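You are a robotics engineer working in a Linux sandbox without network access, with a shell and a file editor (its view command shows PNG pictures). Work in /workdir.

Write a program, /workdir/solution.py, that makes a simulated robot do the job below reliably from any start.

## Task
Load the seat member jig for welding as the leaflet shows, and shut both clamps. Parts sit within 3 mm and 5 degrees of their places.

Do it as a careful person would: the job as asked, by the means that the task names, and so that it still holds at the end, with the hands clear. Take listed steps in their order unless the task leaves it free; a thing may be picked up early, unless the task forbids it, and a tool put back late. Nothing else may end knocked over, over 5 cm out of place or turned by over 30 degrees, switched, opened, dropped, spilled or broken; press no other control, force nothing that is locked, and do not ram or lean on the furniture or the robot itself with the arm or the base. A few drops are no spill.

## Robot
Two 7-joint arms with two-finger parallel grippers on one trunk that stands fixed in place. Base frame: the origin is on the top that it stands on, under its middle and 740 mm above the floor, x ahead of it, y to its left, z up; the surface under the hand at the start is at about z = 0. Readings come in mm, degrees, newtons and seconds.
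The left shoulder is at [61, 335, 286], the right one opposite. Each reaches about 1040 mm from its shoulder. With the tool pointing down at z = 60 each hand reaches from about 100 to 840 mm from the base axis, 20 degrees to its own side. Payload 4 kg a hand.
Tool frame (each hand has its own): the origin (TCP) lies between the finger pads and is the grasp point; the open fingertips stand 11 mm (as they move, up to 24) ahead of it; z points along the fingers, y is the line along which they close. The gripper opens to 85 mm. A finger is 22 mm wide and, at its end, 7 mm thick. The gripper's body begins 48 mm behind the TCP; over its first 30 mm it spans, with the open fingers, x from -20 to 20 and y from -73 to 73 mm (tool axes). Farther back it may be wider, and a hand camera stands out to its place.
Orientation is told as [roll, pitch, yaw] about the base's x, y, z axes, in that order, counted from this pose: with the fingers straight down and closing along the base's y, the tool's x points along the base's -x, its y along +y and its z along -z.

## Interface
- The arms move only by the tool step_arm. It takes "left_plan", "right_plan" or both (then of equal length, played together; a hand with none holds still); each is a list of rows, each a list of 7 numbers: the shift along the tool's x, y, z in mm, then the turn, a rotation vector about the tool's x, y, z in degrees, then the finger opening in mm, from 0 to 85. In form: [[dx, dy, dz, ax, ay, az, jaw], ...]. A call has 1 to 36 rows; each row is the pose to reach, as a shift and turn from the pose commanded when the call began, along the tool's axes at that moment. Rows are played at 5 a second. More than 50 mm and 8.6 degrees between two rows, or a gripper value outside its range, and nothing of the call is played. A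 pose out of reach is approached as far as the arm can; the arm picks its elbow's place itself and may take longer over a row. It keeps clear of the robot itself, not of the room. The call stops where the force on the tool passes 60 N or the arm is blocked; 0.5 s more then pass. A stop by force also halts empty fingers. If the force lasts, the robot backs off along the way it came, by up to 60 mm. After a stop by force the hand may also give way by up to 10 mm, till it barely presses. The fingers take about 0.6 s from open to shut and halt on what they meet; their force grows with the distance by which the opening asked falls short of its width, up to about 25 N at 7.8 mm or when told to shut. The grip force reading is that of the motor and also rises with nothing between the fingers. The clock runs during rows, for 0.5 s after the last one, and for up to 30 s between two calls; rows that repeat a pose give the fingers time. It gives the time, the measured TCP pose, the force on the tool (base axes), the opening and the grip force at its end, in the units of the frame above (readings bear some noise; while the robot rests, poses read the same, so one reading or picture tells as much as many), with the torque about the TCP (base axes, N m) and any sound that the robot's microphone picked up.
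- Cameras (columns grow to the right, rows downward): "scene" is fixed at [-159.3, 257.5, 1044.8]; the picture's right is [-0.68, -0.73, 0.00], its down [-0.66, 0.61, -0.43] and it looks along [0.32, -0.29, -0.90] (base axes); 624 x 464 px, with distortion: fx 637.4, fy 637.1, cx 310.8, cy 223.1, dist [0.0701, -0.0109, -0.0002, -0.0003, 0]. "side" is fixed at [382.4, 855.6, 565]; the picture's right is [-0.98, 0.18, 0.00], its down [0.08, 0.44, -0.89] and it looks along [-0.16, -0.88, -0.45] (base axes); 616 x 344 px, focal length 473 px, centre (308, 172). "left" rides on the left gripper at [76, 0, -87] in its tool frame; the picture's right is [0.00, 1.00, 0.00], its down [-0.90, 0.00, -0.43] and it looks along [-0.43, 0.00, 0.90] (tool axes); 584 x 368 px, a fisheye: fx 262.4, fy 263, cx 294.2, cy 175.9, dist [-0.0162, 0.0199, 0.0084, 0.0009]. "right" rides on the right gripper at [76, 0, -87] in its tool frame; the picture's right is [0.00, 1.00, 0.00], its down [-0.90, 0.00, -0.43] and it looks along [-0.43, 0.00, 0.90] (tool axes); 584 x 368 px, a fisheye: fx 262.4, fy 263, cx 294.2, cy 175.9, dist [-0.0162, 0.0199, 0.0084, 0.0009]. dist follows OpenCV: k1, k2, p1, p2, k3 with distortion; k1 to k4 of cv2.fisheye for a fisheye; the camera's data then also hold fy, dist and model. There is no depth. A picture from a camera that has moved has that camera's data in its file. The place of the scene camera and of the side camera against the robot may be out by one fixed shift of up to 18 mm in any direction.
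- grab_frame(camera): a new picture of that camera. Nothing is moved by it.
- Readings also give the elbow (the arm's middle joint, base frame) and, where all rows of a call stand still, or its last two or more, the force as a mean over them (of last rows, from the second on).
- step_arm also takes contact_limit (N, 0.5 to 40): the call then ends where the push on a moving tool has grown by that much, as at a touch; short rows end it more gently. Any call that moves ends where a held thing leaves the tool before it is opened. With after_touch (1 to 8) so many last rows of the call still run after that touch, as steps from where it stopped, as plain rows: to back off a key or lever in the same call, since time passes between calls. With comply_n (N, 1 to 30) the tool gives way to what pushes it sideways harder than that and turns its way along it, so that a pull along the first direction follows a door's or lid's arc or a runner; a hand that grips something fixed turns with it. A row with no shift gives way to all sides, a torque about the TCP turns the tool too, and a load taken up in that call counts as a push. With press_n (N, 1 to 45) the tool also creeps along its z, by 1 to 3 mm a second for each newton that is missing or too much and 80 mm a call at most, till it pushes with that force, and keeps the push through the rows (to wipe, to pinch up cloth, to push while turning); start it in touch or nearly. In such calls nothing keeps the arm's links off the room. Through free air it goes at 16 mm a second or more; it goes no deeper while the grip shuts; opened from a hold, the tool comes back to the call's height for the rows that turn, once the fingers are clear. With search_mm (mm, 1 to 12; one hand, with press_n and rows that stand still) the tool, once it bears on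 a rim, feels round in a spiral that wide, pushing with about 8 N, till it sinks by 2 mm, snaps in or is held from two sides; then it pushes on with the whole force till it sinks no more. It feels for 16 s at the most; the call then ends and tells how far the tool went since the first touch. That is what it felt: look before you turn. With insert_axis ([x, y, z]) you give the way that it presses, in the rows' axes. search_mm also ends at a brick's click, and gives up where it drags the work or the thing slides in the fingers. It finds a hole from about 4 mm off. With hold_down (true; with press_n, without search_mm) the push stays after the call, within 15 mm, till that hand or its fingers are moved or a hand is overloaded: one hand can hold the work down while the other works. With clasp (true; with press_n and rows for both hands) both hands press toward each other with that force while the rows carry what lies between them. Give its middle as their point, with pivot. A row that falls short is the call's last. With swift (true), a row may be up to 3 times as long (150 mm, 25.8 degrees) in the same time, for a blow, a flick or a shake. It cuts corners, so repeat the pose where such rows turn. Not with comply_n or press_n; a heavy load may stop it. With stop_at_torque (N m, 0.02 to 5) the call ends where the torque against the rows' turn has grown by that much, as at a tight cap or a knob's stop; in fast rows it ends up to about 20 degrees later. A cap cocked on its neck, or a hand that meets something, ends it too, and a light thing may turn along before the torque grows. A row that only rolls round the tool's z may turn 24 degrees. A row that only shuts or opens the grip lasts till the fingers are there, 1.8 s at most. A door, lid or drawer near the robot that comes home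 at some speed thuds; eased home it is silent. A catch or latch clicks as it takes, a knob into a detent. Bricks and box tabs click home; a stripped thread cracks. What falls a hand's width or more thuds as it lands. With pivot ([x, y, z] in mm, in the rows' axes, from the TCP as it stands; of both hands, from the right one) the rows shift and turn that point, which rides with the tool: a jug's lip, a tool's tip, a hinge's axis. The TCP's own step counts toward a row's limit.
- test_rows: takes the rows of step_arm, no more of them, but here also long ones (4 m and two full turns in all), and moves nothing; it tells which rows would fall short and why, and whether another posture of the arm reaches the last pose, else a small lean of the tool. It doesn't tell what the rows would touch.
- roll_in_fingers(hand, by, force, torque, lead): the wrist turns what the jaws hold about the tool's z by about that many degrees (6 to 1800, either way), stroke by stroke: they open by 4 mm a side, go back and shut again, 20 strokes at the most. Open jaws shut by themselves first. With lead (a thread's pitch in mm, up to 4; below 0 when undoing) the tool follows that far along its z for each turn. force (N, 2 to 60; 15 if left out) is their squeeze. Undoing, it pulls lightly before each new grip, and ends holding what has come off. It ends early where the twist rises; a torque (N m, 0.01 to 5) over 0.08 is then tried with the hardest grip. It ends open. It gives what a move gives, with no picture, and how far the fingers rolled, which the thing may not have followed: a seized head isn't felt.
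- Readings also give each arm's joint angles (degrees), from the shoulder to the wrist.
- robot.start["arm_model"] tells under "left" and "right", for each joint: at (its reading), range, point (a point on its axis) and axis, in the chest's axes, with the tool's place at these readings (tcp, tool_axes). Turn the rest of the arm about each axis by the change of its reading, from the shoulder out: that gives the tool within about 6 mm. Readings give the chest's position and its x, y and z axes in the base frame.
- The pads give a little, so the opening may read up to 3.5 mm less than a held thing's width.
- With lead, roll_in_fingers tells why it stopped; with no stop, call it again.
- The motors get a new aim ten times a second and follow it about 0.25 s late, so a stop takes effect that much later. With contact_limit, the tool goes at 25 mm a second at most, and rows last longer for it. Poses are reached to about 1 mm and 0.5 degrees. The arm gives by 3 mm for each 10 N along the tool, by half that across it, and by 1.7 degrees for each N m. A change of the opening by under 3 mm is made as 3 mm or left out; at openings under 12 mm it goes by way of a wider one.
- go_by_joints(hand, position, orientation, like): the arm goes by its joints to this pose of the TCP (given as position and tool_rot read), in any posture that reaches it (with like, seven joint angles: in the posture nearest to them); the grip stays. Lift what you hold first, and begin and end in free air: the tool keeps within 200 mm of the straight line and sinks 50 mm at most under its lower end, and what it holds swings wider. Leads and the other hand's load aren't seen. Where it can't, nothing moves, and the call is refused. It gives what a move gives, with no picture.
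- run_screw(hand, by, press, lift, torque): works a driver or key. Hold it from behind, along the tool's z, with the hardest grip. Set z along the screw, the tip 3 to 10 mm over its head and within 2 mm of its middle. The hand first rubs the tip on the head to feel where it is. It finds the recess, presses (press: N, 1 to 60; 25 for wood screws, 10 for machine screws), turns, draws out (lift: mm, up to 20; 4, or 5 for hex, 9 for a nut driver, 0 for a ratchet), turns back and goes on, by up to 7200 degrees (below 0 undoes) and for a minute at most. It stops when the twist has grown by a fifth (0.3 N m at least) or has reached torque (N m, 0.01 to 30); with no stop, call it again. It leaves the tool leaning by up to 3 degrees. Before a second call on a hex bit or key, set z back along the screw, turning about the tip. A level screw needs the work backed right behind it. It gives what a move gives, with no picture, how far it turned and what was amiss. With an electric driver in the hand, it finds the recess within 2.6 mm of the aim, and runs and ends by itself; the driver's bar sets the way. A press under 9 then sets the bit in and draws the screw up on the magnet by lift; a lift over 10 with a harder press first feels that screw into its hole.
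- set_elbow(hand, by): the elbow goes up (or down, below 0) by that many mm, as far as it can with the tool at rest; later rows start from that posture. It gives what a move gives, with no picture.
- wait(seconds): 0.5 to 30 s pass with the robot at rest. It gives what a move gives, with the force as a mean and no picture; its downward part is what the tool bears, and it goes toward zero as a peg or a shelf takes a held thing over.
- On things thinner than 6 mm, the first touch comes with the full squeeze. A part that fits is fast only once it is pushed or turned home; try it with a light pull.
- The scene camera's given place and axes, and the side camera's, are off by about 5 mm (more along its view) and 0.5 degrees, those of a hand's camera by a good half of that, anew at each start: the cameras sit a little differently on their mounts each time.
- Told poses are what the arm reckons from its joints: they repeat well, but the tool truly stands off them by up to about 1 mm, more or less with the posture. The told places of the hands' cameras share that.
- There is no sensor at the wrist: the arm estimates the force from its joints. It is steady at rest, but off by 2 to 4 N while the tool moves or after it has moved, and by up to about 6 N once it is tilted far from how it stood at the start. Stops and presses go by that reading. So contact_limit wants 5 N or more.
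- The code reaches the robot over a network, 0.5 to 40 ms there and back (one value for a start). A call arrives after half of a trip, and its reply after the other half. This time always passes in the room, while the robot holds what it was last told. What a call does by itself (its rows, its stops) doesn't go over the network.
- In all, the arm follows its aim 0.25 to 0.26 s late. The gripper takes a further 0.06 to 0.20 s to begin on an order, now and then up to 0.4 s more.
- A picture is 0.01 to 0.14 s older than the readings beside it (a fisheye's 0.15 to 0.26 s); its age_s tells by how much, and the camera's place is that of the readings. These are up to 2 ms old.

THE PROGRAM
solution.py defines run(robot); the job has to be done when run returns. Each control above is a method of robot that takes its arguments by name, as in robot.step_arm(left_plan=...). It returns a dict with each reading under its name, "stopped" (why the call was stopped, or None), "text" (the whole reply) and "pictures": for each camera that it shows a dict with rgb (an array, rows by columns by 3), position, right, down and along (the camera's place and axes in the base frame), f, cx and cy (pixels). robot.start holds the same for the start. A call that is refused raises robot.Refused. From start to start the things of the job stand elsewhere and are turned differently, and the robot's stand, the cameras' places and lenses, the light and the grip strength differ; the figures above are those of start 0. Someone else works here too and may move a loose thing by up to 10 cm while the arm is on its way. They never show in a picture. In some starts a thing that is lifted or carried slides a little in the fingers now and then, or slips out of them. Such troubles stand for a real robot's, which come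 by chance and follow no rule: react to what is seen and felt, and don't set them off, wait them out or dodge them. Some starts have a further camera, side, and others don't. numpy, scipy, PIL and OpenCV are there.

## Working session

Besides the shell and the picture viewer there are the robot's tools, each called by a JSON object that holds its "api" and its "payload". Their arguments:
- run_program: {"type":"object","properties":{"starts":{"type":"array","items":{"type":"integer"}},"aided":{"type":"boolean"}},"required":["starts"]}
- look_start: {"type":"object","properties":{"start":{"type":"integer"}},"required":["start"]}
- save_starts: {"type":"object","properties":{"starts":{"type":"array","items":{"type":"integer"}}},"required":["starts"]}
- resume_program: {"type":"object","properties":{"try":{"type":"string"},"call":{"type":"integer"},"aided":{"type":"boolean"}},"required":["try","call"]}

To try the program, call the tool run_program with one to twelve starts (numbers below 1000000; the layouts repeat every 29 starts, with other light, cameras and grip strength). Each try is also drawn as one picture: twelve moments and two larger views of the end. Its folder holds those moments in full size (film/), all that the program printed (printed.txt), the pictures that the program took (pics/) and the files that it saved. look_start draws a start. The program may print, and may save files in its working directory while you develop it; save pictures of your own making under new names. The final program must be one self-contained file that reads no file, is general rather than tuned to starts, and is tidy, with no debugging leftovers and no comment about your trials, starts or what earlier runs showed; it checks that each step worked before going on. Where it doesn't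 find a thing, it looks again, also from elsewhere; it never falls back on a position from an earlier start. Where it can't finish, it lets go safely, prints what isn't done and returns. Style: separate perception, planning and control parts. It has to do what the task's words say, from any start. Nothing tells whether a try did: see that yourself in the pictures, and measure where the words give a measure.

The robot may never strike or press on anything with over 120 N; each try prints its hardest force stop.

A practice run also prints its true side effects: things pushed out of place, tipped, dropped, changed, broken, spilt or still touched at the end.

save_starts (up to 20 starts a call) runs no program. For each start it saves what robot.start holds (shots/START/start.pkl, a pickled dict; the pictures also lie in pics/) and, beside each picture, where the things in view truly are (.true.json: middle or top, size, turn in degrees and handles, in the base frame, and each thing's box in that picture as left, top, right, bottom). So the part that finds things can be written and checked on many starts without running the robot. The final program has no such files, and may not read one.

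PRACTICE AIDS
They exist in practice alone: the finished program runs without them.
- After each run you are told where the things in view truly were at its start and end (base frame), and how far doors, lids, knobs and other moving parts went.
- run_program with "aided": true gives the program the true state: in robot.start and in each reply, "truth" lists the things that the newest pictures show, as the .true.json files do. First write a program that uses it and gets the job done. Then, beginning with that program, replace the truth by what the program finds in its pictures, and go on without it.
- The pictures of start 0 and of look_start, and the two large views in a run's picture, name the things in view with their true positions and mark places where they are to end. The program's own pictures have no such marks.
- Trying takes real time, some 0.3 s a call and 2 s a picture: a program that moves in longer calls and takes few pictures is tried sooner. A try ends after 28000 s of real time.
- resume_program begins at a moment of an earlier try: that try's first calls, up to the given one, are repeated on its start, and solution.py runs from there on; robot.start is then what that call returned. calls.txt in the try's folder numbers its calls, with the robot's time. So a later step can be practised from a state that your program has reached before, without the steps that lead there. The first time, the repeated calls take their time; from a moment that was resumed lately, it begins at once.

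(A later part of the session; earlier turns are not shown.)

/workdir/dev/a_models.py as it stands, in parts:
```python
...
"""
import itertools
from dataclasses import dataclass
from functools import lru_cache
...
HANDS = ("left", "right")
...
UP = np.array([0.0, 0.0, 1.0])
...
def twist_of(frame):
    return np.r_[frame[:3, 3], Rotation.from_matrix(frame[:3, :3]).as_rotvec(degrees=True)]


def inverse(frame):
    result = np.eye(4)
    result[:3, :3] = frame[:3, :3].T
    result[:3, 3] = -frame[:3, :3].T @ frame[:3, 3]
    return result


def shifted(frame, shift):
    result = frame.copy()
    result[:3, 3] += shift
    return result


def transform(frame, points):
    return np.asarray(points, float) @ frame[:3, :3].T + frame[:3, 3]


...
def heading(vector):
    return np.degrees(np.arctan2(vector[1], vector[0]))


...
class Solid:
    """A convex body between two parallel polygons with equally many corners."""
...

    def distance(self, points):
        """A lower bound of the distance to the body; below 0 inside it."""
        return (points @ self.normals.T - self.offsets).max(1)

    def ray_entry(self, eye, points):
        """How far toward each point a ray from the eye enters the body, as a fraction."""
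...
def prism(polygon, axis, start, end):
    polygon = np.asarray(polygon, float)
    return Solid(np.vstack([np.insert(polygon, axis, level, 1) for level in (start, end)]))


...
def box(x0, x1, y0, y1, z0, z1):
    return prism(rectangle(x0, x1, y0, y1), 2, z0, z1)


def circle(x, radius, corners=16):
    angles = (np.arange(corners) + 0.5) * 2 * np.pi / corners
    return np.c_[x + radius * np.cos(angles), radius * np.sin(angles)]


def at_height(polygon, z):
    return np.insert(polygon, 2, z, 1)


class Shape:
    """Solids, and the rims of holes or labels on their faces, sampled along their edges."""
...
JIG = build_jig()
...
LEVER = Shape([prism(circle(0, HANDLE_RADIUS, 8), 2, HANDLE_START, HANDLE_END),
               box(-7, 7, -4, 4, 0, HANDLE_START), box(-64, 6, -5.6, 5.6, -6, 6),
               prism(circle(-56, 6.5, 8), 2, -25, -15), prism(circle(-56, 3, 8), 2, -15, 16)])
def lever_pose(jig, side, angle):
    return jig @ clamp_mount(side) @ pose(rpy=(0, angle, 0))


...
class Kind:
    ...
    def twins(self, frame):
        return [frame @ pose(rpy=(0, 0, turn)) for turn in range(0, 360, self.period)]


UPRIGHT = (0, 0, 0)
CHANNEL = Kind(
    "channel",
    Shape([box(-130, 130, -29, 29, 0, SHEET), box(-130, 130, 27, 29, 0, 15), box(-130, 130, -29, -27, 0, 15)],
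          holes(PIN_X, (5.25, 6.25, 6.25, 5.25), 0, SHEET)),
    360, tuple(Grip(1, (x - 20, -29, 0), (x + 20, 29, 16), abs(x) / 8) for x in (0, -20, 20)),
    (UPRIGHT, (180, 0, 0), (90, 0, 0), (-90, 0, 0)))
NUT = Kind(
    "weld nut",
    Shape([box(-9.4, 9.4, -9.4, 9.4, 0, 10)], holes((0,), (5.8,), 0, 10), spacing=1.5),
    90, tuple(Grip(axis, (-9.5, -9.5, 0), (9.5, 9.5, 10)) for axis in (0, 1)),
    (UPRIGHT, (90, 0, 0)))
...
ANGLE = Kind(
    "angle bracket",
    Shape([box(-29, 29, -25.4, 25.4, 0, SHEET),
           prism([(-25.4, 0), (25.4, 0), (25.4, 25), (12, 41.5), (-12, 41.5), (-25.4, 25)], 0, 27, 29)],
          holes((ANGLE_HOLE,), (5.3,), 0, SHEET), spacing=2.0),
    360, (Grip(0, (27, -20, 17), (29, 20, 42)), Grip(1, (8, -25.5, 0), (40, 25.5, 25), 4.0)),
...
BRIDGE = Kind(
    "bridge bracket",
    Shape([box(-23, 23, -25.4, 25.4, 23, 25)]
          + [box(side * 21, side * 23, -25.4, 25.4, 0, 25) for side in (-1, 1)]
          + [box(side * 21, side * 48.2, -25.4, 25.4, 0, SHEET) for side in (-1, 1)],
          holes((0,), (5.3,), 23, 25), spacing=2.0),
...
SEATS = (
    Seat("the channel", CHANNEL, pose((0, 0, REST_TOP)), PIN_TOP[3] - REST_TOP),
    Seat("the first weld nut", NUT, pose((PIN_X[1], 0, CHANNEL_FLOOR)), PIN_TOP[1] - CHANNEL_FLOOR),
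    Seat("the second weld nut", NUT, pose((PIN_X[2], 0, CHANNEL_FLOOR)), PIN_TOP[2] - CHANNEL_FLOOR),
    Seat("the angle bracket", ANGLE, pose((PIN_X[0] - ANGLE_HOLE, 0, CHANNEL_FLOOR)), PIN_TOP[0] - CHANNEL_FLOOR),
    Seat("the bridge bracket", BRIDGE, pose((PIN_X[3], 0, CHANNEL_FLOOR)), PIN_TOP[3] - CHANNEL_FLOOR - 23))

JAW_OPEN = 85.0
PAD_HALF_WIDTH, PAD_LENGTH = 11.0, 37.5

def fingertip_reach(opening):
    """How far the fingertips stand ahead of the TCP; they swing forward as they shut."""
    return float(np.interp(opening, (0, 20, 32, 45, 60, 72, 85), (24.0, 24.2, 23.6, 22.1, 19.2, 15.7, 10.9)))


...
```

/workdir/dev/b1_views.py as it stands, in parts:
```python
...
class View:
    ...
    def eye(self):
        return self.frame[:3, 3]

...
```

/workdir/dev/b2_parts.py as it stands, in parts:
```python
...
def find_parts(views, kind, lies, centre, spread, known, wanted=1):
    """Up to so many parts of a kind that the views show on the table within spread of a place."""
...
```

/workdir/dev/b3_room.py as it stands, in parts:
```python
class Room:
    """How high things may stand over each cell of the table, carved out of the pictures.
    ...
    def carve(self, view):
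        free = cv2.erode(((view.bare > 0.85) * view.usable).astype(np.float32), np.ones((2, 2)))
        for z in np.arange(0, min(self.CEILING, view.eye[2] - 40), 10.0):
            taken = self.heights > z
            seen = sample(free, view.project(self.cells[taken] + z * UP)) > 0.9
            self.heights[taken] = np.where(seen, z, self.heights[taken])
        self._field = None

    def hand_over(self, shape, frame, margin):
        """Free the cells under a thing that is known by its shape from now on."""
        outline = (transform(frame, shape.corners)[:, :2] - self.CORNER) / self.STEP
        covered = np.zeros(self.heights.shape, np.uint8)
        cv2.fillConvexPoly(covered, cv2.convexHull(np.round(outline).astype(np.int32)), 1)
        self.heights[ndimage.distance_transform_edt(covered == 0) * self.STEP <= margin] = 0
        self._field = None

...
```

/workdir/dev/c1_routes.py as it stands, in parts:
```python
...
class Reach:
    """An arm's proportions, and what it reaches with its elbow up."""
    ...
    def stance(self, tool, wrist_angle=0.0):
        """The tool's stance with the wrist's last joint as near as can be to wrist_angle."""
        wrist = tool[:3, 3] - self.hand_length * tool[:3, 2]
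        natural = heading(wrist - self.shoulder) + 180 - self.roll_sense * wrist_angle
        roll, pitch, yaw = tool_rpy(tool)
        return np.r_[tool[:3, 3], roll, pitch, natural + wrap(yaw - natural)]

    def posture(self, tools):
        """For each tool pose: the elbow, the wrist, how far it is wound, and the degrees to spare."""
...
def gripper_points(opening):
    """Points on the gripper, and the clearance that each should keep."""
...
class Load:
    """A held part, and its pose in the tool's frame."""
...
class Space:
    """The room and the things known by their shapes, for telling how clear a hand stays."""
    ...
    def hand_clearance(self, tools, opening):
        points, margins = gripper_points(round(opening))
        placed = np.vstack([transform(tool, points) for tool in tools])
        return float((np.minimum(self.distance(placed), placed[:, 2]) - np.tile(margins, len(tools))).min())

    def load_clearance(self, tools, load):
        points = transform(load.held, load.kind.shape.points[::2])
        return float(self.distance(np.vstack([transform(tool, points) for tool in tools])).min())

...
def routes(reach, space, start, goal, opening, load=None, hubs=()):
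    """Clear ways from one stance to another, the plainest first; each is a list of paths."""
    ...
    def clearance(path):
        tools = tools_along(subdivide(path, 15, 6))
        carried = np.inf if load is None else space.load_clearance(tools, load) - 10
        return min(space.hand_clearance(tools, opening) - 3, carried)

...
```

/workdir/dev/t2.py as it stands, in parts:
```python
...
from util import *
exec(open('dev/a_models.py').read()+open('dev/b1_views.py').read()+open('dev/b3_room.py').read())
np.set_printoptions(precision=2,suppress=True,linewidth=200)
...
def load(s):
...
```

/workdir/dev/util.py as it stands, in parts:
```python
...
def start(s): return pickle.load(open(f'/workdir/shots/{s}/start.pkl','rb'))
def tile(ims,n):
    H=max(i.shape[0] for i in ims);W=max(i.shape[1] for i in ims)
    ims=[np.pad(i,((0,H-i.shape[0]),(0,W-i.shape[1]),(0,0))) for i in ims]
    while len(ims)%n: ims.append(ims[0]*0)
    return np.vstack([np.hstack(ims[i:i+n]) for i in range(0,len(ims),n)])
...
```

View /workdir/pics/a.png

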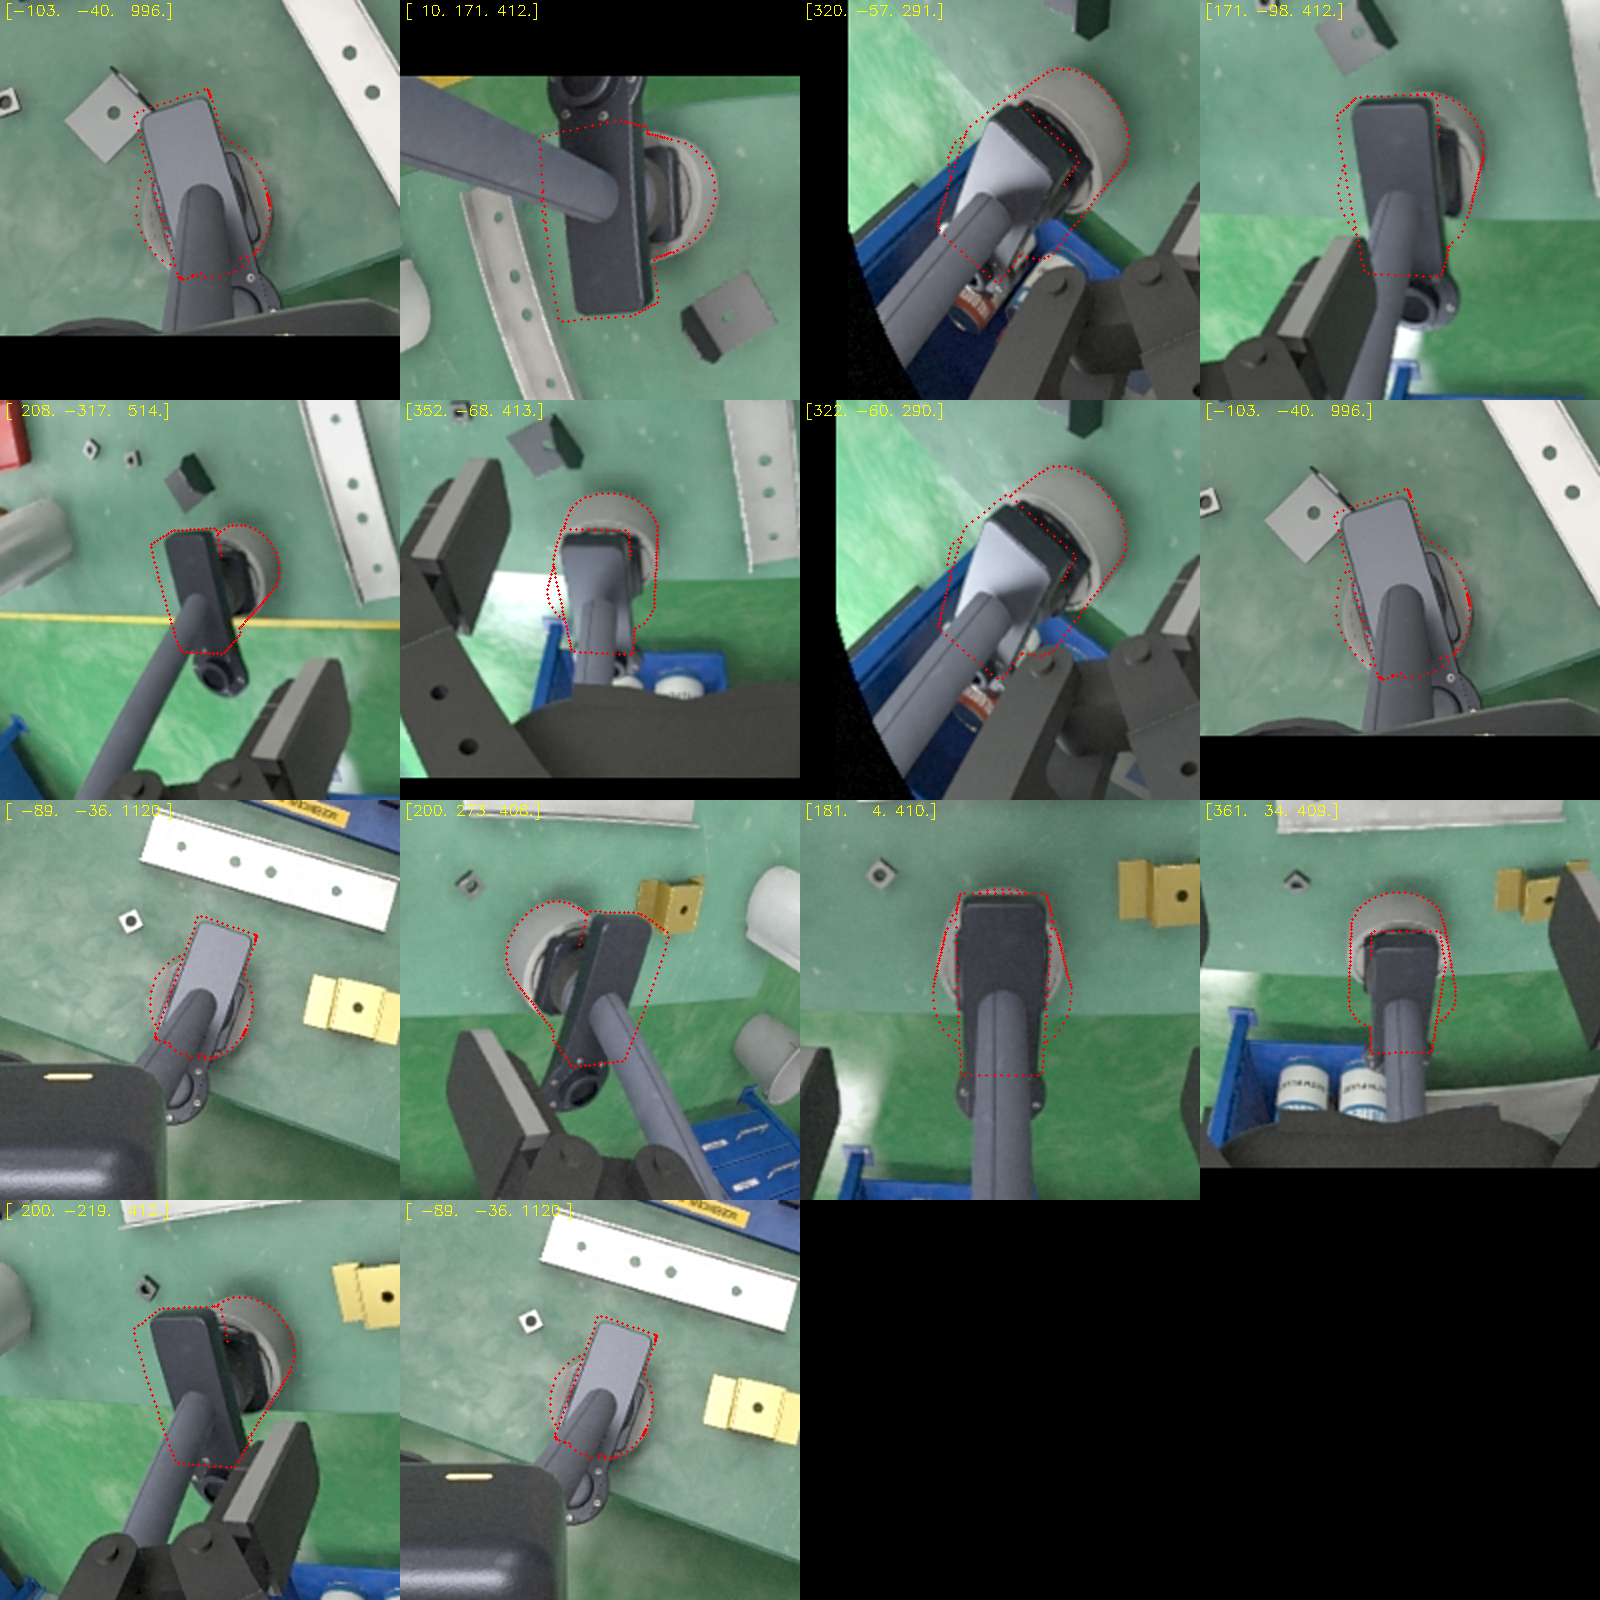

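```bash
cd /workdir; python - <<'EOF'
p='dev/a_models.py';s=open(p).read()
s=s.replace('''JAW_OPEN = 85.0
''','''
def trunk_shape(camera):
    """The robot's trunk, with the pole that leads up to its scene camera."""
    foot, ring = np.array([0.0, 0.0, 115.0]), at_height(circle(0, 22, 8), 0)
    return Shape([prism(circle(0, 48), 2, 0, 60), box(-45, 40, -36, 36, 60, 90), box(-125, 72, -27, 27, 85, 120),
                  Solid(np.vstack([foot + ring, camera + ring]))], spacing=50.0)


JAW_OPEN = 85.0
''');open(p,'w').write(s)

p='dev/c1_routes.py';s=open(p).read()
s=s.replace('''        return float((np.minimum(self.distance(placed), placed[:, 2]) - np.tile(margins, len(tools))).min())
''','''        margins = np.tile(margins, len(tools))
        over_table = (placed[:, 2] - margins).min()
        return float((self.distance(placed) - margins).min() if over_table > 0 else over_table - 2)

    def forearm_clearance(self, reach, tools):
        elbow, wrist, _, _ = reach.posture(np.array(tools))
        return float(self.distance(np.linspace(wrist, elbow, 12).reshape(-1, 3), 80.0).min() - 52)
''')
s=s.replace('''    def distance(self, points):
        result = self.room.distance(points) - 3
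        for shape, frame in self.things:
            result = np.minimum(result, shape.distance(transform(inverse(frame), points)))
''','''    def adding(self, shape, frame):
        return Space(self.room, self.things + [(shape, frame)])

    def distance(self, points, within=25.0):
        result = self.room.distance(points) - 3
        for shape, frame in self.things:
            result = np.minimum(result, shape.distance(transform(inverse(frame), points), within))
''')
s=s.replace('''        return min(space.hand_clearance(tools, opening) - 3, carried)''','''        return min(space.hand_clearance(tools, opening) - 3, space.forearm_clearance(reach, tools), carried)''')
open(p,'w').write(s)
p='dev/a_models.py';s=open(p).read()
s=s.replace("import itertools\n","import heapq\nimport itertools\n");open(p,'w').write(s)
EOF
cat > dev/c2_grasps.py <<'EOF'


MAX_TILT = 58.0
HOVER = 55.0


def holds(kind, frame, goal):
    """Ways to hold a part on its way from one pose to another, as (cost, grip, its pose in the tool)."""
    ups = np.array([frame[2, :3], goal[2, :3]])
    for grip in kind.grips:
        axis, low, high = np.eye(3)[grip.axis], np.array(grip.low, float), np.array(grip.high, float)
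        if abs(ups @ axis).max() > 0.35:
            continue
        centre, size = (low + high) / 2, (high - low) * (1 - axis)
        face = np.array(list(itertools.product(*(np.arange(0.5 - side / 2, side / 2) if side else [0.0]
                                                 for side in size))))
        tip, shifts = fingertip_reach(grip.width), np.arange(-18.0, 18.1, 1.5)
        for turn, lift in itertools.product(range(0, 360, 9), (2.0, 4.5, 8.0, 15.0)):
            z = Rotation.from_rotvec(turn * axis, degrees=True).apply(-UP)
            x = np.cross(axis, z)
            tilts = np.degrees(np.arccos(np.clip(-ups @ z, -1, 1)))
            if tilts.max() > MAX_TILT:
                continue
            depths = np.min([(abs(up) @ size / 2 - lift + up @ x * shifts - abs(up @ x) * PAD_HALF_WIDTH) / -(up @ z)
                             for up in ups], 0)
            covered = (abs(face @ x - shifts[:, None]) < PAD_HALF_WIDTH) & (face @ z < depths[:, None])
            area = covered.sum(1) + 1e-3
            off_centre = np.linalg.norm(np.cross(covered @ face / area[:, None], ups[1]), axis=1)
            costs = 250 / area + off_centre / 2
            best = costs.argmin()
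            if area[best] < 35:
                continue
            for sense in (1, -1):
                tool = np.eye(4)
                tool[:3] = np.column_stack([sense * x, sense * axis, z,
                                            centre + shifts[best] * x + (depths[best] - tip) * z])
                yield costs[best] + grip.penalty + tilts.mean() / 9 + lift / 8, grip, inverse(tool)


def between(first, second, count=6):
    """Tool poses on a straight line, all turned like the first."""
    return [shifted(first, share * (second - first)[:3, 3]) for share in np.linspace(0, 1, count)]


@dataclass
class Transfer:
    """How a part gets from where it lies to a goal. The hand comes from hover and leaves by lifted."""
    load: Load
    grip: Grip
    goal: np.ndarray
    gap: float
    hover: np.ndarray
    pick: np.ndarray
    lifted: np.ndarray
    above: np.ndarray
    place: np.ndarray


def release_opening(grip):
    return max(grip.width + 7, 13.0)


def placing_clearance(space, load, grip, goal, height):
    """How clear the hand stays as it lowers a part to its goal, lets go and rises again."""
    place = goal @ inverse(load.held)
    tools = between(place, shifted(place, height * UP), 4)
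    return min(space.hand_clearance(tools, grip.width),
               space.adding(load.kind.shape, goal).hand_clearance(tools, release_opening(grip)))


def transfers(reach, space, kind, frame, goals, height, now):
    """An arm's ways to take a part to one of the goals from height above, as (cost, transfer), best first."""
    options = []
    for (cost, grip, held), goal in itertools.product(holds(kind, frame, goals[0]), goals):
        pick, place = frame @ inverse(held), goal @ inverse(held)
        ways = [UP] if -pick[2, 2] > 0.99 else [-pick[:3, 2], UP]
        for way, (slack, extra) in itertools.product(ways, ((22, 0.0), (12, 2.0))):
            hover = shifted(pick, HOVER * way)
            options.append((cost + extra, Transfer(Load(kind, held), grip, goal, min(grip.width + slack, JAW_OPEN),
                                                   hover, pick, shifted(hover, 5 * UP), shifted(place, height * UP), place)))
    if not options:
        return
    tools = np.array([(option.hover, option.pick, option.above, option.place) for _, option in options])
    _, _, wound, spare = (values.reshape(len(options), 4, -1) for values in reach.posture(tools.reshape(-1, 4, 4)))
    spare, turning = spare.min((1, 2)), abs(wound[:, 1, 0] - wound[:, 3, 0]) + abs(wound[:, 1, 0] - now) / 2
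    queue = [(cost + max(0, 14 - spare[k]) / 3 + turning[k] / 150, k, False)
             for k, (cost, _) in enumerate(options) if spare[k] > 2 and np.ptp(wound[k, :2]) + np.ptp(wound[k, 2:]) < 90]
    heapq.heapify(queue)
    with_part, at_goal = space.adding(kind.shape, frame), {}
    while queue:
        cost, k, checked = heapq.heappop(queue)
        option = options[k][1]
        if checked:
            yield cost, option
            continue
        key = (id(option.load.held), id(option.goal))
        if key not in at_goal:
            at_goal[key] = placing_clearance(space, option.load, option.grip, option.goal, height)
        if at_goal[key] < 0:
            continue
        clearance = min(with_part.hand_clearance(between(option.pick, option.hover), option.gap),
                        space.hand_clearance(between(option.pick, option.lifted), option.grip.width))
        if (clearance >= 0 and space.forearm_clearance(reach, [option.pick, option.place]) > 0
                and space.load_clearance(between(option.lifted, option.pick)[:-1], option.load) > 1):
            tightness = max(0, 4 - clearance) + max(0, 1.5 - at_goal[key])
            heapq.heappush(queue, (cost + tightness, k, True))
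EOF
cat > dev/t6.py <<'EOF'
import sys;sys.path.insert(0,'dev')
exec(open('dev/t3.py').read().split("\nif __name__")[0]+open('dev/c1_routes.py').read()+open('dev/c2_grasps.py').read())
for s in map(int,sys.argv[1:]):
    V,j=load(s);st=start(s);known=[(JIG,j)]+[(LEVER,lever_pose(j,k,95)) for k in(-1,1)]+[(trunk_shape(V[0].eye),np.eye(4))]
    room=Room()
    for v in V: room.carve(v)
    loose=[]
    for kind in (CHANNEL,NUT,ANGLE,BRIDGE): loose+=find_parts(V,kind,[UPRIGHT],transform(j,(-40,-80,0)),500,known,2 if kind is NUT else 1)
    for sh,f in known[:3]+[(g.kind.shape,g.frame) for g in loose]: room.hand_over(sh,f,15)
    room.hand_over(Shape(known[3][0].solids[:3]),np.eye(4),15)
    for seat in SEATS:
        g=loose.pop(0);space=Space(room,known+[(o.kind.shape,o.frame) for o in loose]);goal=j@seat.place
        for h in HANDS:
            r=Reach(st,h);t=time.time()
            c,o=next(transfers(r,space,g.kind,g.frame,g.kind.twins(goal),seat.entry+12,0),(None,None))
            if o is None: print(s,seat.name,h,'NONE',round(time.time()-t,1));continue
            t1=time.time()-t
            legs=next(routes(r,space,r.stance(o.lifted),r.stance(o.above),o.grip.width,o.load),None)
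            print(s,seat.name,h,round(c,1),'axis',o.grip.axis,'gap',o.gap,r.stance(o.pick).round(),r.stance(o.place).round(),'route',None if legs is None else (len(legs),round(np.vstack(legs)[:,2].max())),round(t1,1),round(time.time()-t-t1,1))
        known=known+[(g.kind.shape,goal)]
EOF
python dev/t6.py 0 1 3 4 12 13 21 25 28
```

```text
0 the channel left 3.3 axis 1 gap 80 [169.  19.  26.   0.  -9.  91.] [286. -51.  61.   0.  -9.  90.] route (2, 119) 0.8 0.0
0 the channel right 1.9 axis 1 gap 80 [168.  20.  24.  -0.  -0. 271.] [286. -50.  60.  -0.  -0. 270.] route (2, 117) 0.1 0.0
0 the first weld nut left 13.5 axis 0 gap 41.0 [137. 243.  28.   0. -36. 123.] [286. -21.  66.   0. -36.  90.] route (2, 98) 0.3 0.0
0 the first weld nut right 4.7 axis 0 gap 41.0 [133. 249.  28.   0.  -9. 123.] [286. -15.  65.   0.  -9.  90.] route (2, 98) 0.8 0.0
0 the second weld nut left NONE 3.2
0 the second weld nut right NONE 6.3
0 the angle bracket left NONE 0.5
0 the angle bracket right 6.7 axis 0 gap 24 [265. 238.  48.  -0.  27. 182.] [280.  20.  85.   0.  27. 180.] route (3, 200) 1.7 0.1
0 the bridge bracket left 1.3 axis 0 gap 68 [  77. -158.   27.    0.    0.   17.] [ 286. -122.   64.   -0.    0.    0.] route (2, 97) 0.1 0.0
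0 the bridge bracket right NONE 0.5
1 the channel left 1.6 axis 1 gap 80 [490. 244.  22.   0.  -0. 240.] [435. 414.  57.   0.   0. 225.] route (2, 115) 0.7 0.0
1 the channel right NONE 0.8
1 the first weld nut left 3.9 axis 1 gap 41.0 [321. 181.  28.   0.  -9. 192.] [410. 389.  65.   0.  -9. 225.] route (2, 98) 0.2 0.0
1 the first weld nut right NONE 1.1
1 the second weld nut left 4.0 axis 0 gap 41.0 [416.   9.  28.   0.  -9. 154.] [437. 415.  65.   0.  -9. 225.] route None 0.5 0.1
1 the second weld nut right NONE 0.8
1 the angle bracket left 4.1 axis 0 gap 24 [244.  95.  43.  -0.  -0. 264.] [386. 364.  81.  -0.   0. 135.] route (3, 200) 0.1 0.1
1 the angle bracket right NONE 0.4
1 the bridge bracket left 1.0 axis 0 gap 68 [697. 468.  27.  -0.  -0. 136.] [486. 465.  64.  -0.   0. 135.] route (3, 200) 0.1 0.2
1 the bridge bracket right NONE 0.1
3 the channel left 1.2 axis 1 gap 80 [561. 280.  22.   0.  -0. 214.] [435. 413.  57.   0.  -0. 225.] route (2, 115) 0.7 0.0
3 the channel right NONE 1.4
3 the first weld nut left 15.4 axis 0 gap 31.0 [224. 270.  28.  -0. -18. 135.] [411. 390.  66.   0. -18. 225.] route (3, 200) 1.1 0.1
3 the first weld nut right NONE 0.7
3 the second weld nut left 6.4 axis 1 gap 41.0 [276.  83.  28.  -0.  -9. 241.] [436. 415.  65.   0.  -9. 225.] route (2, 98) 1.4 0.1
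3 the second weld nut right NONE 0.7
3 the angle bracket left 0.9 axis 0 gap 24 [428. 176.  43.   0.  -0. 110.] [385. 363.  81.   0.   0. 135.] route (2, 118) 0.1 0.0
3 the angle bracket right 8.8 axis 0 gap 24 [431. 169.  44.   0. -45. 110.] [390. 358.  81.   0. -45. 135.] route (2, 119) 0.1 0.0
3 the bridge bracket left 1.3 axis 0 gap 68 [727. 538.  27.   0.   0. 202.] [485. 464.  64.   0.   0. 135.] route None 0.1 0.1
3 the bridge bracket right NONE 0.0
4 the channel left 2.2 axis 1 gap 80 [  85. -149.   22.   -0.   -0.  191.] [ 284. -100.   57.    0.    0.   90.] route (2, 115) 0.7 0.0
4 the channel right NONE 0.1
4 the first weld nut left 10.3 axis 0 gap 41.0 [164. 199.  29.   0. -27. 133.] [284. -69.  66.   0. -27.  90.] route (3, 150) 0.2 0.1
4 the first weld nut right 2.9 axis 0 gap 41.0 [161. 202.  26.   0.   0. 133.] [284. -65.  64.   0.   0.  90.] route (3, 150) 0.2 0.1
4 the second weld nut left 7.0 axis 0 gap 41.0 [140. 132.  28.   0. -18.  96.] [ 284. -104.   66.    0.  -18.   90.] route (2, 98) 0.1 0.0
4 the second weld nut right 2.7 axis 0 gap 41.0 [139. 133.  26.  -0.  -0. 276.] [ 284. -103.   64.   -0.   -0.  270.] route (2, 96) 0.1 0.0
4 the angle bracket left 3.6 axis 0 gap 24 [114.  32.  49.  -0.   0. 207.] [284. -29.  87.   0.  -0. 180.] route (2, 124) 0.2 0.0
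4 the angle bracket right 1.9 axis 0 gap 24 [114.  32.  49.  -0.   0. 207.] [284. -29.  87.   0.  -0. 180.] route (2, 124) 0.1 0.0
4 the bridge bracket left NONE 1.6
4 the bridge bracket right 11.7 axis 1 gap 73.0 [ 264. -398.   38.    0.  -36.  121.] [ 285. -167.   76.   -0.  -36.  270.] route None 0.3 0.1
12 the channel left 1.7 axis 1 gap 80 [159. -16.  22.   0.  -0.  93.] [285.   0.  57.   0.  -0.  90.] route (2, 115) 0.6 0.0
12 the channel right 2.7 axis 1 gap 80 [159. -15.  23.  -0.  -9. 273.] [285.   1.  59.  -0.  -9. 270.] route (2, 116) 0.1 0.0
12 the first weld nut left 12.5 axis 1 gap 41.0 [ 62.  98.  30.   0.   9. 226.] [285.  35.  68.  -0.   9. 270.] route (2, 100) 1.5 0.0
12 the first weld nut right 3.1 axis 1 gap 41.0 [ 63. 100.  26.   0.  -0. 226.] [285.  38.  64.  -0.   0. 270.] route (2, 96) 0.2 0.0
12 the second weld nut left NONE 0.6
12 the second weld nut right 4.6 axis 0 gap 41.0 [227. 359.  28.  -0.  -9. 112.] [285.  -2.  65.   0.  -9.  90.] route (3, 200) 0.4 0.2
12 the angle bracket left 9.3 axis 0 gap 24 [184. 301.  45.  -0. -36. 192.] [277.  71.  82.   0. -36.  -0.] route (3, 200) 0.1 0.1
12 the angle bracket right 2.2 axis 0 gap 24 [176. 299.  43.  -0.  -0. 192.] [285.  71.  81.   0.   0. 360.] route (3, 200) 0.1 0.1
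12 the bridge bracket left 1.3 axis 0 gap 68 [  53. -144.   27.   -0.    0.    6.] [285. -72.  64.   0.   0.  -0.] route (3, 110) 0.1 0.1
12 the bridge bracket right NONE 0.4
13 the channel left 2.7 axis 1 gap 80 [151.  31.  23.   0.  -9.  96.] [285.  -1.  59.   0.  -9.  90.] route (2, 116) 0.7 0.0
13 the channel right 1.2 axis 1 gap 80 [150.  32.  22.  -0.  -0. 276.] [285.  -0.  57.  -0.  -0. 270.] route (2, 115) 0.1 0.0
13 the first weld nut left 10.7 axis 1 gap 41.0 [ 82. 194.  29.  -0. -27.  82.] [285.  30.  66.   0. -27.  90.] route (2, 99) 0.2 0.0
13 the first weld nut right 2.9 axis 0 gap 41.0 [ 84. 199.  26.  -0.  -0. 352.] [287.  36.  64.  -0.   0. 360.] route (2, 96) 0.2 0.0
13 the second weld nut left 4.1 axis 0 gap 41.0 [393. 335.  28.  -0.  -9. 119.] [285.  -3.  65.   0.  -9.  90.] route (3, 200) 0.3 0.2
13 the second weld nut right 4.3 axis 1 gap 41.0 [392. 335.  28.  -0.   9. 209.] [285.  -2.  65.   0.   9. 180.] route (3, 150) 0.1 0.1
13 the angle bracket left 7.3 axis 0 gap 24 [195. 205.  45.  -0. -27.  86.] [281.  70.  83.  -0. -27.  -0.] route (3, 150) 0.1 0.1
13 the angle bracket right 1.2 axis 0 gap 24 [195. 209.  43.   0.   0. 266.] [285.  70.  81.   0.  -0. 180.] route (3, 150) 0.1 0.1
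13 the bridge bracket left 4.3 axis 0 gap 68 [  46. -217.   30.   -0.  -27.  -19.] [281. -72.  67.  -0. -27.  -0.] route (3, 150) 0.8 0.1
13 the bridge bracket right 15.3 axis 1 gap 73.0 [  52. -213.   38.   -0.  -36.  251.] [285. -68.  76.  -0. -36. 270.] route (2, 108) 0.2 0.1
21 the channel left 10.6 axis 1 gap 80 [ 104. -225.   24.   -0.   36.   -1.] [285. -74.  60.   0.  36.  90.] route None 3.3 0.0
21 the channel right NONE 0.2
21 the first weld nut left NONE 4.5
21 the first weld nut right NONE 6.0
21 the second weld nut left 13.6 axis 0 gap 41.0 [182. 220.  29.   0. -27. 111.] [ 280. -102.   66.   -0.  -27.   -0.] route (2, 99) 0.4 0.0
21 the second weld nut right 2.6 axis 0 gap 41.0 [181. 224.  26.  -0.  -0. 291.] [ 285. -104.   64.   -0.   -0.  270.] route (3, 150) 0.1 0.1
21 the angle bracket left 7.1 axis 0 gap 24 [ 80. 123.  44.  -0. -45. 181.] [277. -30.  81.  -0. -45.  -0.] route (2, 119) 0.1 0.0
21 the angle bracket right 2.0 axis 0 gap 24 [ 72. 123.  43.   0.   0. 361.] [285. -30.  81.   0.  -0. 180.] route (2, 118) 0.1 0.0
21 the bridge bracket left 2.0 axis 0 gap 68 [143. -52.  27.  -0.  -0. 148.] [ 285. -172.   64.   -0.    0.   -0.] route (3, 150) 0.1 0.1
21 the bridge bracket right 6.0 axis 0 gap 68 [143. -52.  27.  -0.  -0. 148.] [ 285. -172.   64.   -0.    0.  360.] route (3, 110) 0.3 0.1
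25 the channel left 1.8 axis 1 gap 80 [555. 206.  22.   0.  -0.  87.] [436. 414.  57.  -0.  -0.  45.] route (2, 115) 0.6 0.0
25 the channel right 7.0 axis 1 gap 80 [555. 200.  24.  -0.  36. 267.] [431. 410.  60.   0.  36. 225.] route None 0.1 0.2
25 the first weld nut left 4.3 axis 1 gap 41.0 [434.  89.  28.   0.   9.  81.] [410. 389.  65.  -0.   9. 135.] route (2, 98) 0.6 0.0
25 the first weld nut right 8.9 axis 0 gap 41.0 [439.  88.  29.   0.  27. 351.] [407. 385.  66.   0.  27. 225.] route None 0.3 0.2
25 the second weld nut left 12.4 axis 0 gap 41.0 [197. 242.  29.  -0. -27. 152.] [441. 412.  66.  -0. -27. 135.] route (3, 200) 0.3 0.2
25 the second weld nut right NONE 0.6
25 the angle bracket left 5.4 axis 0 gap 24 [282. 176.  43.   0.   0.  85.] [386. 364.  81.   0.  -0. 315.] route (3, 200) 0.1 0.2
25 the angle bracket right NONE 0.4
25 the bridge bracket left 1.3 axis 0 gap 68 [663. 599.  27.   0.   0. 208.] [487. 465.  64.  -0.   0. 135.] route (3, 200) 0.1 0.2
25 the bridge bracket right NONE 0.0
28 the channel left 4.2 axis 1 gap 80 [158. 124.  24.   0. -18.  96.] [285.  -4.  60.   0. -18.  90.] route (2, 117) 0.6 0.0
28 the channel right 1.2 axis 1 gap 80 [157. 128.  22.  -0.   0. 276.] [285.  -0.  57.  -0.  -0. 270.] route (3, 200) 0.1 0.1
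28 the first weld nut left NONE 2.5
28 the first weld nut right NONE 4.8
28 the second weld nut left NONE 1.1
28 the second weld nut right 4.1 axis 1 gap 41.0 [249. 243.  28.   0.   9. 186.] [285.  -2.  65.   0.   9. 180.] route (3, 150) 0.5 0.1
28 the angle bracket left NONE 0.1
28 the angle bracket right 1.4 axis 0 gap 24 [185. 348.  43.  -0.   0. 296.] [285.  70.  81.  -0.   0. 360.] route (3, 200) 0.1 0.1
28 the bridge bracket left 1.3 axis 0 gap 68 [  36. -152.   27.   -0.    0.   -1.] [285. -72.  64.  -0.   0.   0.] route (3, 110) 0.1 0.1
28 the bridge bracket right NONE 0.4
```

```bash
cd /workdir; cat > dev/t7.py <<'EOF'
import sys;sys.path.insert(0,'dev')
exec(open('dev/t3.py').read().split("\nif __name__")[0]+open('dev/c1_routes.py').read()+open('dev/c2_grasps.py').read())
def who(space,tools,op):
    pts,m=gripper_points(round(op));P=np.vstack([transform(t,pts) for t in tools]);M=np.tile(m,len(tools))
    D=[space.room.distance(P)-3-M,P[:,2]-M]+[s.distance(transform(inverse(f),P))-M for s,f in space.things]
    D=np.array(D);D[1]=np.where(D[1]>0,99,D[1]);i,k=np.unravel_index(D.argmin(),D.shape)
    return f"{D.min():.1f} {(['room','table','jig','red','yel','trunk']+['p%d'%n for n in range(9)])[i]} {pts[k%len(pts)].round()}"
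for s in map(int,sys.argv[1:]):
    V,j=load(s);st=start(s);known=[(JIG,j)]+[(LEVER,lever_pose(j,k,95)) for k in(-1,1)]+[(trunk_shape(V[0].eye),np.eye(4))]
    room=Room()
    for v in V: room.carve(v)
    loose=[]
    for kind in (CHANNEL,NUT,ANGLE,BRIDGE): loose+=find_parts(V,kind,[UPRIGHT],transform(j,(-40,-80,0)),500,known,2 if kind is NUT else 1)
    for sh,f in known[:3]+[(g.kind.shape,g.frame) for g in loose]: room.hand_over(sh,f,15)
    room.hand_over(Shape(known[3][0].solids[:3]),np.eye(4),15)
    g=min(loose[1:3],key=lambda g:np.linalg.norm(transform(inverse(j),g.middle)-(-240,0,0)))
    print(s,twist_of(inverse(j)@g.frame),[ (o.kind.name,transform(inverse(j),o.middle).round()) for o in loose])
    space=Space(room,known+[(o.kind.shape,o.frame) for o in loose[1:] if o is not g]+[(CHANNEL.shape,j@SEATS[0].place)]);goal=j@SEATS[1].place
    R={h:Reach(st,h) for h in HANDS}
    for c,grip,held in holds(NUT,g.frame,goal):
        pick=g.frame@inverse(held);tilt=np.degrees(np.arccos(-pick[2,2]))
        if tilt<30 or pick[2,0]<0 or transform(pick,(-11,0,24))[2]>3: continue
        hover=shifted(pick,-55*pick[:3,2])
        print(round(tilt),'from',round(heading(-(inverse(j)@pick)[:3,2])),'spare',[round(R[h].spare(pick,hover)) for h in HANDS],who(space.adding(NUT.shape,g.frame),between(pick,hover),31),'| place',[(round(R['left'].spare(t@inverse(held))),round(R['right'].spare(t@inverse(held))),round(placing_clearance(space,Load(NUT,held),grip,t,32),1)) for t in NUT.twins(goal)])
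EOF
python dev/t7.py 0 21 28
```

```text
0 [-249.11    6.29    0.      0.     -0.    168.62] [('channel', array([ -70., -117.,    7.])), ('weld nut', array([-299., -153.,    5.])), ('weld nut', array([-249.,    6.,    5.])), ('angle bracket', array([-316.,  -16.,   21.])), ('bridge bracket', array([ 108., -209.,   12.]))]
36 from 79 spare [-12, 27] -13.5 room [ -42.  -17. -310.] | place [(10, 4, 1.0), (0, 1, 1.0), (10, 7, -13.5), (4, 0, -5.2)]
45 from 79 spare [-12, 18] -13.5 room [ -42.  -17. -310.] | place [(-3, -9, 1.0), (-1, -2, -3.3), (8, 5, -13.5), (0, -1, -8.1)]
54 from 79 spare [-13, 7] -13.5 room [ -42.  -17. -292.] | place [(-11, -17, -2.7), (0, -3, -9.3), (7, 4, -13.5), (-2, -1, -10.1)]
54 from -101 spare [-33, 23] -13.5 room [ -17.  -42. -292.] | place [(7, 4, -13.5), (-2, -1, -10.1), (-11, -17, -2.7), (0, -3, -9.3)]
45 from -101 spare [-37, 29] -13.5 room [ -17.  -42. -310.] | place [(8, 5, -13.5), (0, -1, -8.1), (-3, -9, 1.0), (-1, -2, -3.3)]
36 from -101 spare [-37, 37] -6.4 red [ 18.  17. -21.] | place [(10, 7, -13.5), (4, 0, -5.2), (10, 4, 1.0), (0, 1, 1.0)]
36 from 169 spare [-13, -90] -3.5 p1 [-18.  35. -16.] | place [(0, 1, 1.0), (10, 7, -13.5), (4, 0, -5.2), (10, 4, 1.0)]
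45 from 169 spare [-11, -90] -13.5 room [ -17.  -42. -310.] | place [(-1, -2, -3.3), (8, 5, -13.5), (0, -1, -8.1), (-3, -9, 1.0)]
54 from 169 spare [-15, -90] -13.5 room [ -17.  -42. -310.] | place [(0, -3, -9.3), (7, 4, -13.5), (-2, -1, -10.1), (-11, -17, -2.7)]
54 from -11 spare [-8, 6] -12.3 jig [-20.   8. -66.] | place [(-2, -1, -10.1), (-11, -17, -2.7), (0, -3, -9.3), (7, 4, -13.5)]
45 from -11 spare [-7, 12] -11.5 jig [-20.   8. -48.] | place [(0, -1, -8.1), (-3, -9, 1.0), (-1, -2, -3.3), (8, 5, -13.5)]
36 from -11 spare [-4, 10] -9.3 red [-20.   8. -66.] | place [(4, 0, -5.2), (10, 4, 1.0), (0, 1, 1.0), (10, 7, -13.5)]
21 [-239.53  -32.38    0.      0.      0.    133.26] [('channel', array([ 124., -207.,    7.])), ('weld nut', array([-240.,  -32.,    5.])), ('weld nut', array([-325., -105.,    5.])), ('angle bracket', array([-195., -213.,   21.])), ('bridge bracket', array([ -48., -142.,   12.]))]
36 from 43 spare [-16, 25] -9.4 red [ 18.  35. -16.] | place [(20, 3, 1.0), (0, -3, 1.0), (14, 3, -13.5), (9, 0, -5.2)]
45 from 43 spare [-16, 14] -13.5 room [ -42.   17. -310.] | place [(7, 2, 1.0), (0, -5, -3.3), (12, 1, -13.5), (5, -2, -8.1)]
54 from 43 spare [-16, 6] -13.5 room [ -42.  -17. -310.] | place [(-2, -4, 1.0), (-4, -5, -9.3), (12, 0, -13.5), (2, -2, -10.1)]
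54 from -137 spare [-37, 5] -13.5 room [ -42.  -17. -310.] | place [(12, 0, -13.5), (2, -2, -10.1), (-2, -4, 1.0), (-4, -5, -9.3)]
45 from -137 spare [-58, 17] -13.5 room [ -42.  -17. -310.] | place [(12, 1, -13.5), (5, -2, -8.1), (7, 2, 1.0), (0, -5, -3.3)]
36 from -137 spare [-37, 19] -13.5 room [ -42.  -17. -310.] | place [(14, 3, -13.5), (9, 0, -5.2), (20, 3, 1.0), (0, -3, 1.0)]
36 from 133 spare [-7, -1] -9.9 red [  0. -18. -15.] | place [(0, -3, 1.0), (14, 3, -13.5), (9, 0, -5.2), (20, 3, 1.0)]
45 from 133 spare [-10, -90] -13.5 room [ -29.   29. -310.] | place [(0, -5, -3.3), (12, 1, -13.5), (5, -2, -8.1), (7, 2, 1.0)]
54 from 133 spare [-12, -90] -13.5 room [ -42.    0. -310.] | place [(-4, -5, -9.3), (12, 0, -13.5), (2, -2, -10.1), (-2, -4, 1.0)]
54 from -47 spare [-14, 2] -3.2 jig [  0.  46. -20.] | place [(2, -2, -10.1), (-2, -4, 1.0), (-4, -5, -9.3), (12, 0, -13.5)]
45 from -47 spare [-12, 6] -4.0 jig [ -6.  46. -20.] | place [(5, -2, -8.1), (7, 2, 1.0), (0, -5, -3.3), (12, 1, -13.5)]
36 from -47 spare [-9, 12] -3.0 jig [-12.  46. -20.] | place [(9, 0, -5.2), (20, 3, 1.0), (0, -3, 1.0), (14, 3, -13.5)]
28 [-246.64   20.11    0.      0.     -0.    149.49] [('channel', array([-128., -128.,    8.])), ('weld nut', array([-247.,   20.,    5.])), ('weld nut', array([-244.,  -36.,    5.])), ('angle bracket', array([-361.,  -75.,   21.])), ('bridge bracket', array([ 151., -249.,   12.]))]/workdir/dev/t7.py:21: RuntimeWarning: invalid value encountered in arccos
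  pick=g.frame@inverse(held);tilt=np.degrees(np.arccos(-pick[2,2]))
Traceback (most recent call last):
  File "/workdir/dev/t7.py", line 24, in <module>
    print(round(tilt),'from',round(heading(-(inverse(j)@pick)[:3,2])),'spare',[round(R[h].spare(pick,hover)) for h in HANDS],who(space.adding(NUT.shape,g.frame),between(pick,hover),31),'| place',[(round(R['left'].spare(t@inverse(held))),round(R['right'].spare(t@inverse(held))),round(placing_clearance(space,Load(NUT,held),grip,t,32),1)) for t in NUT.twins(goal)])
          ~~~~~^^^^^^
ValueError: cannot convert float NaN to integer
```

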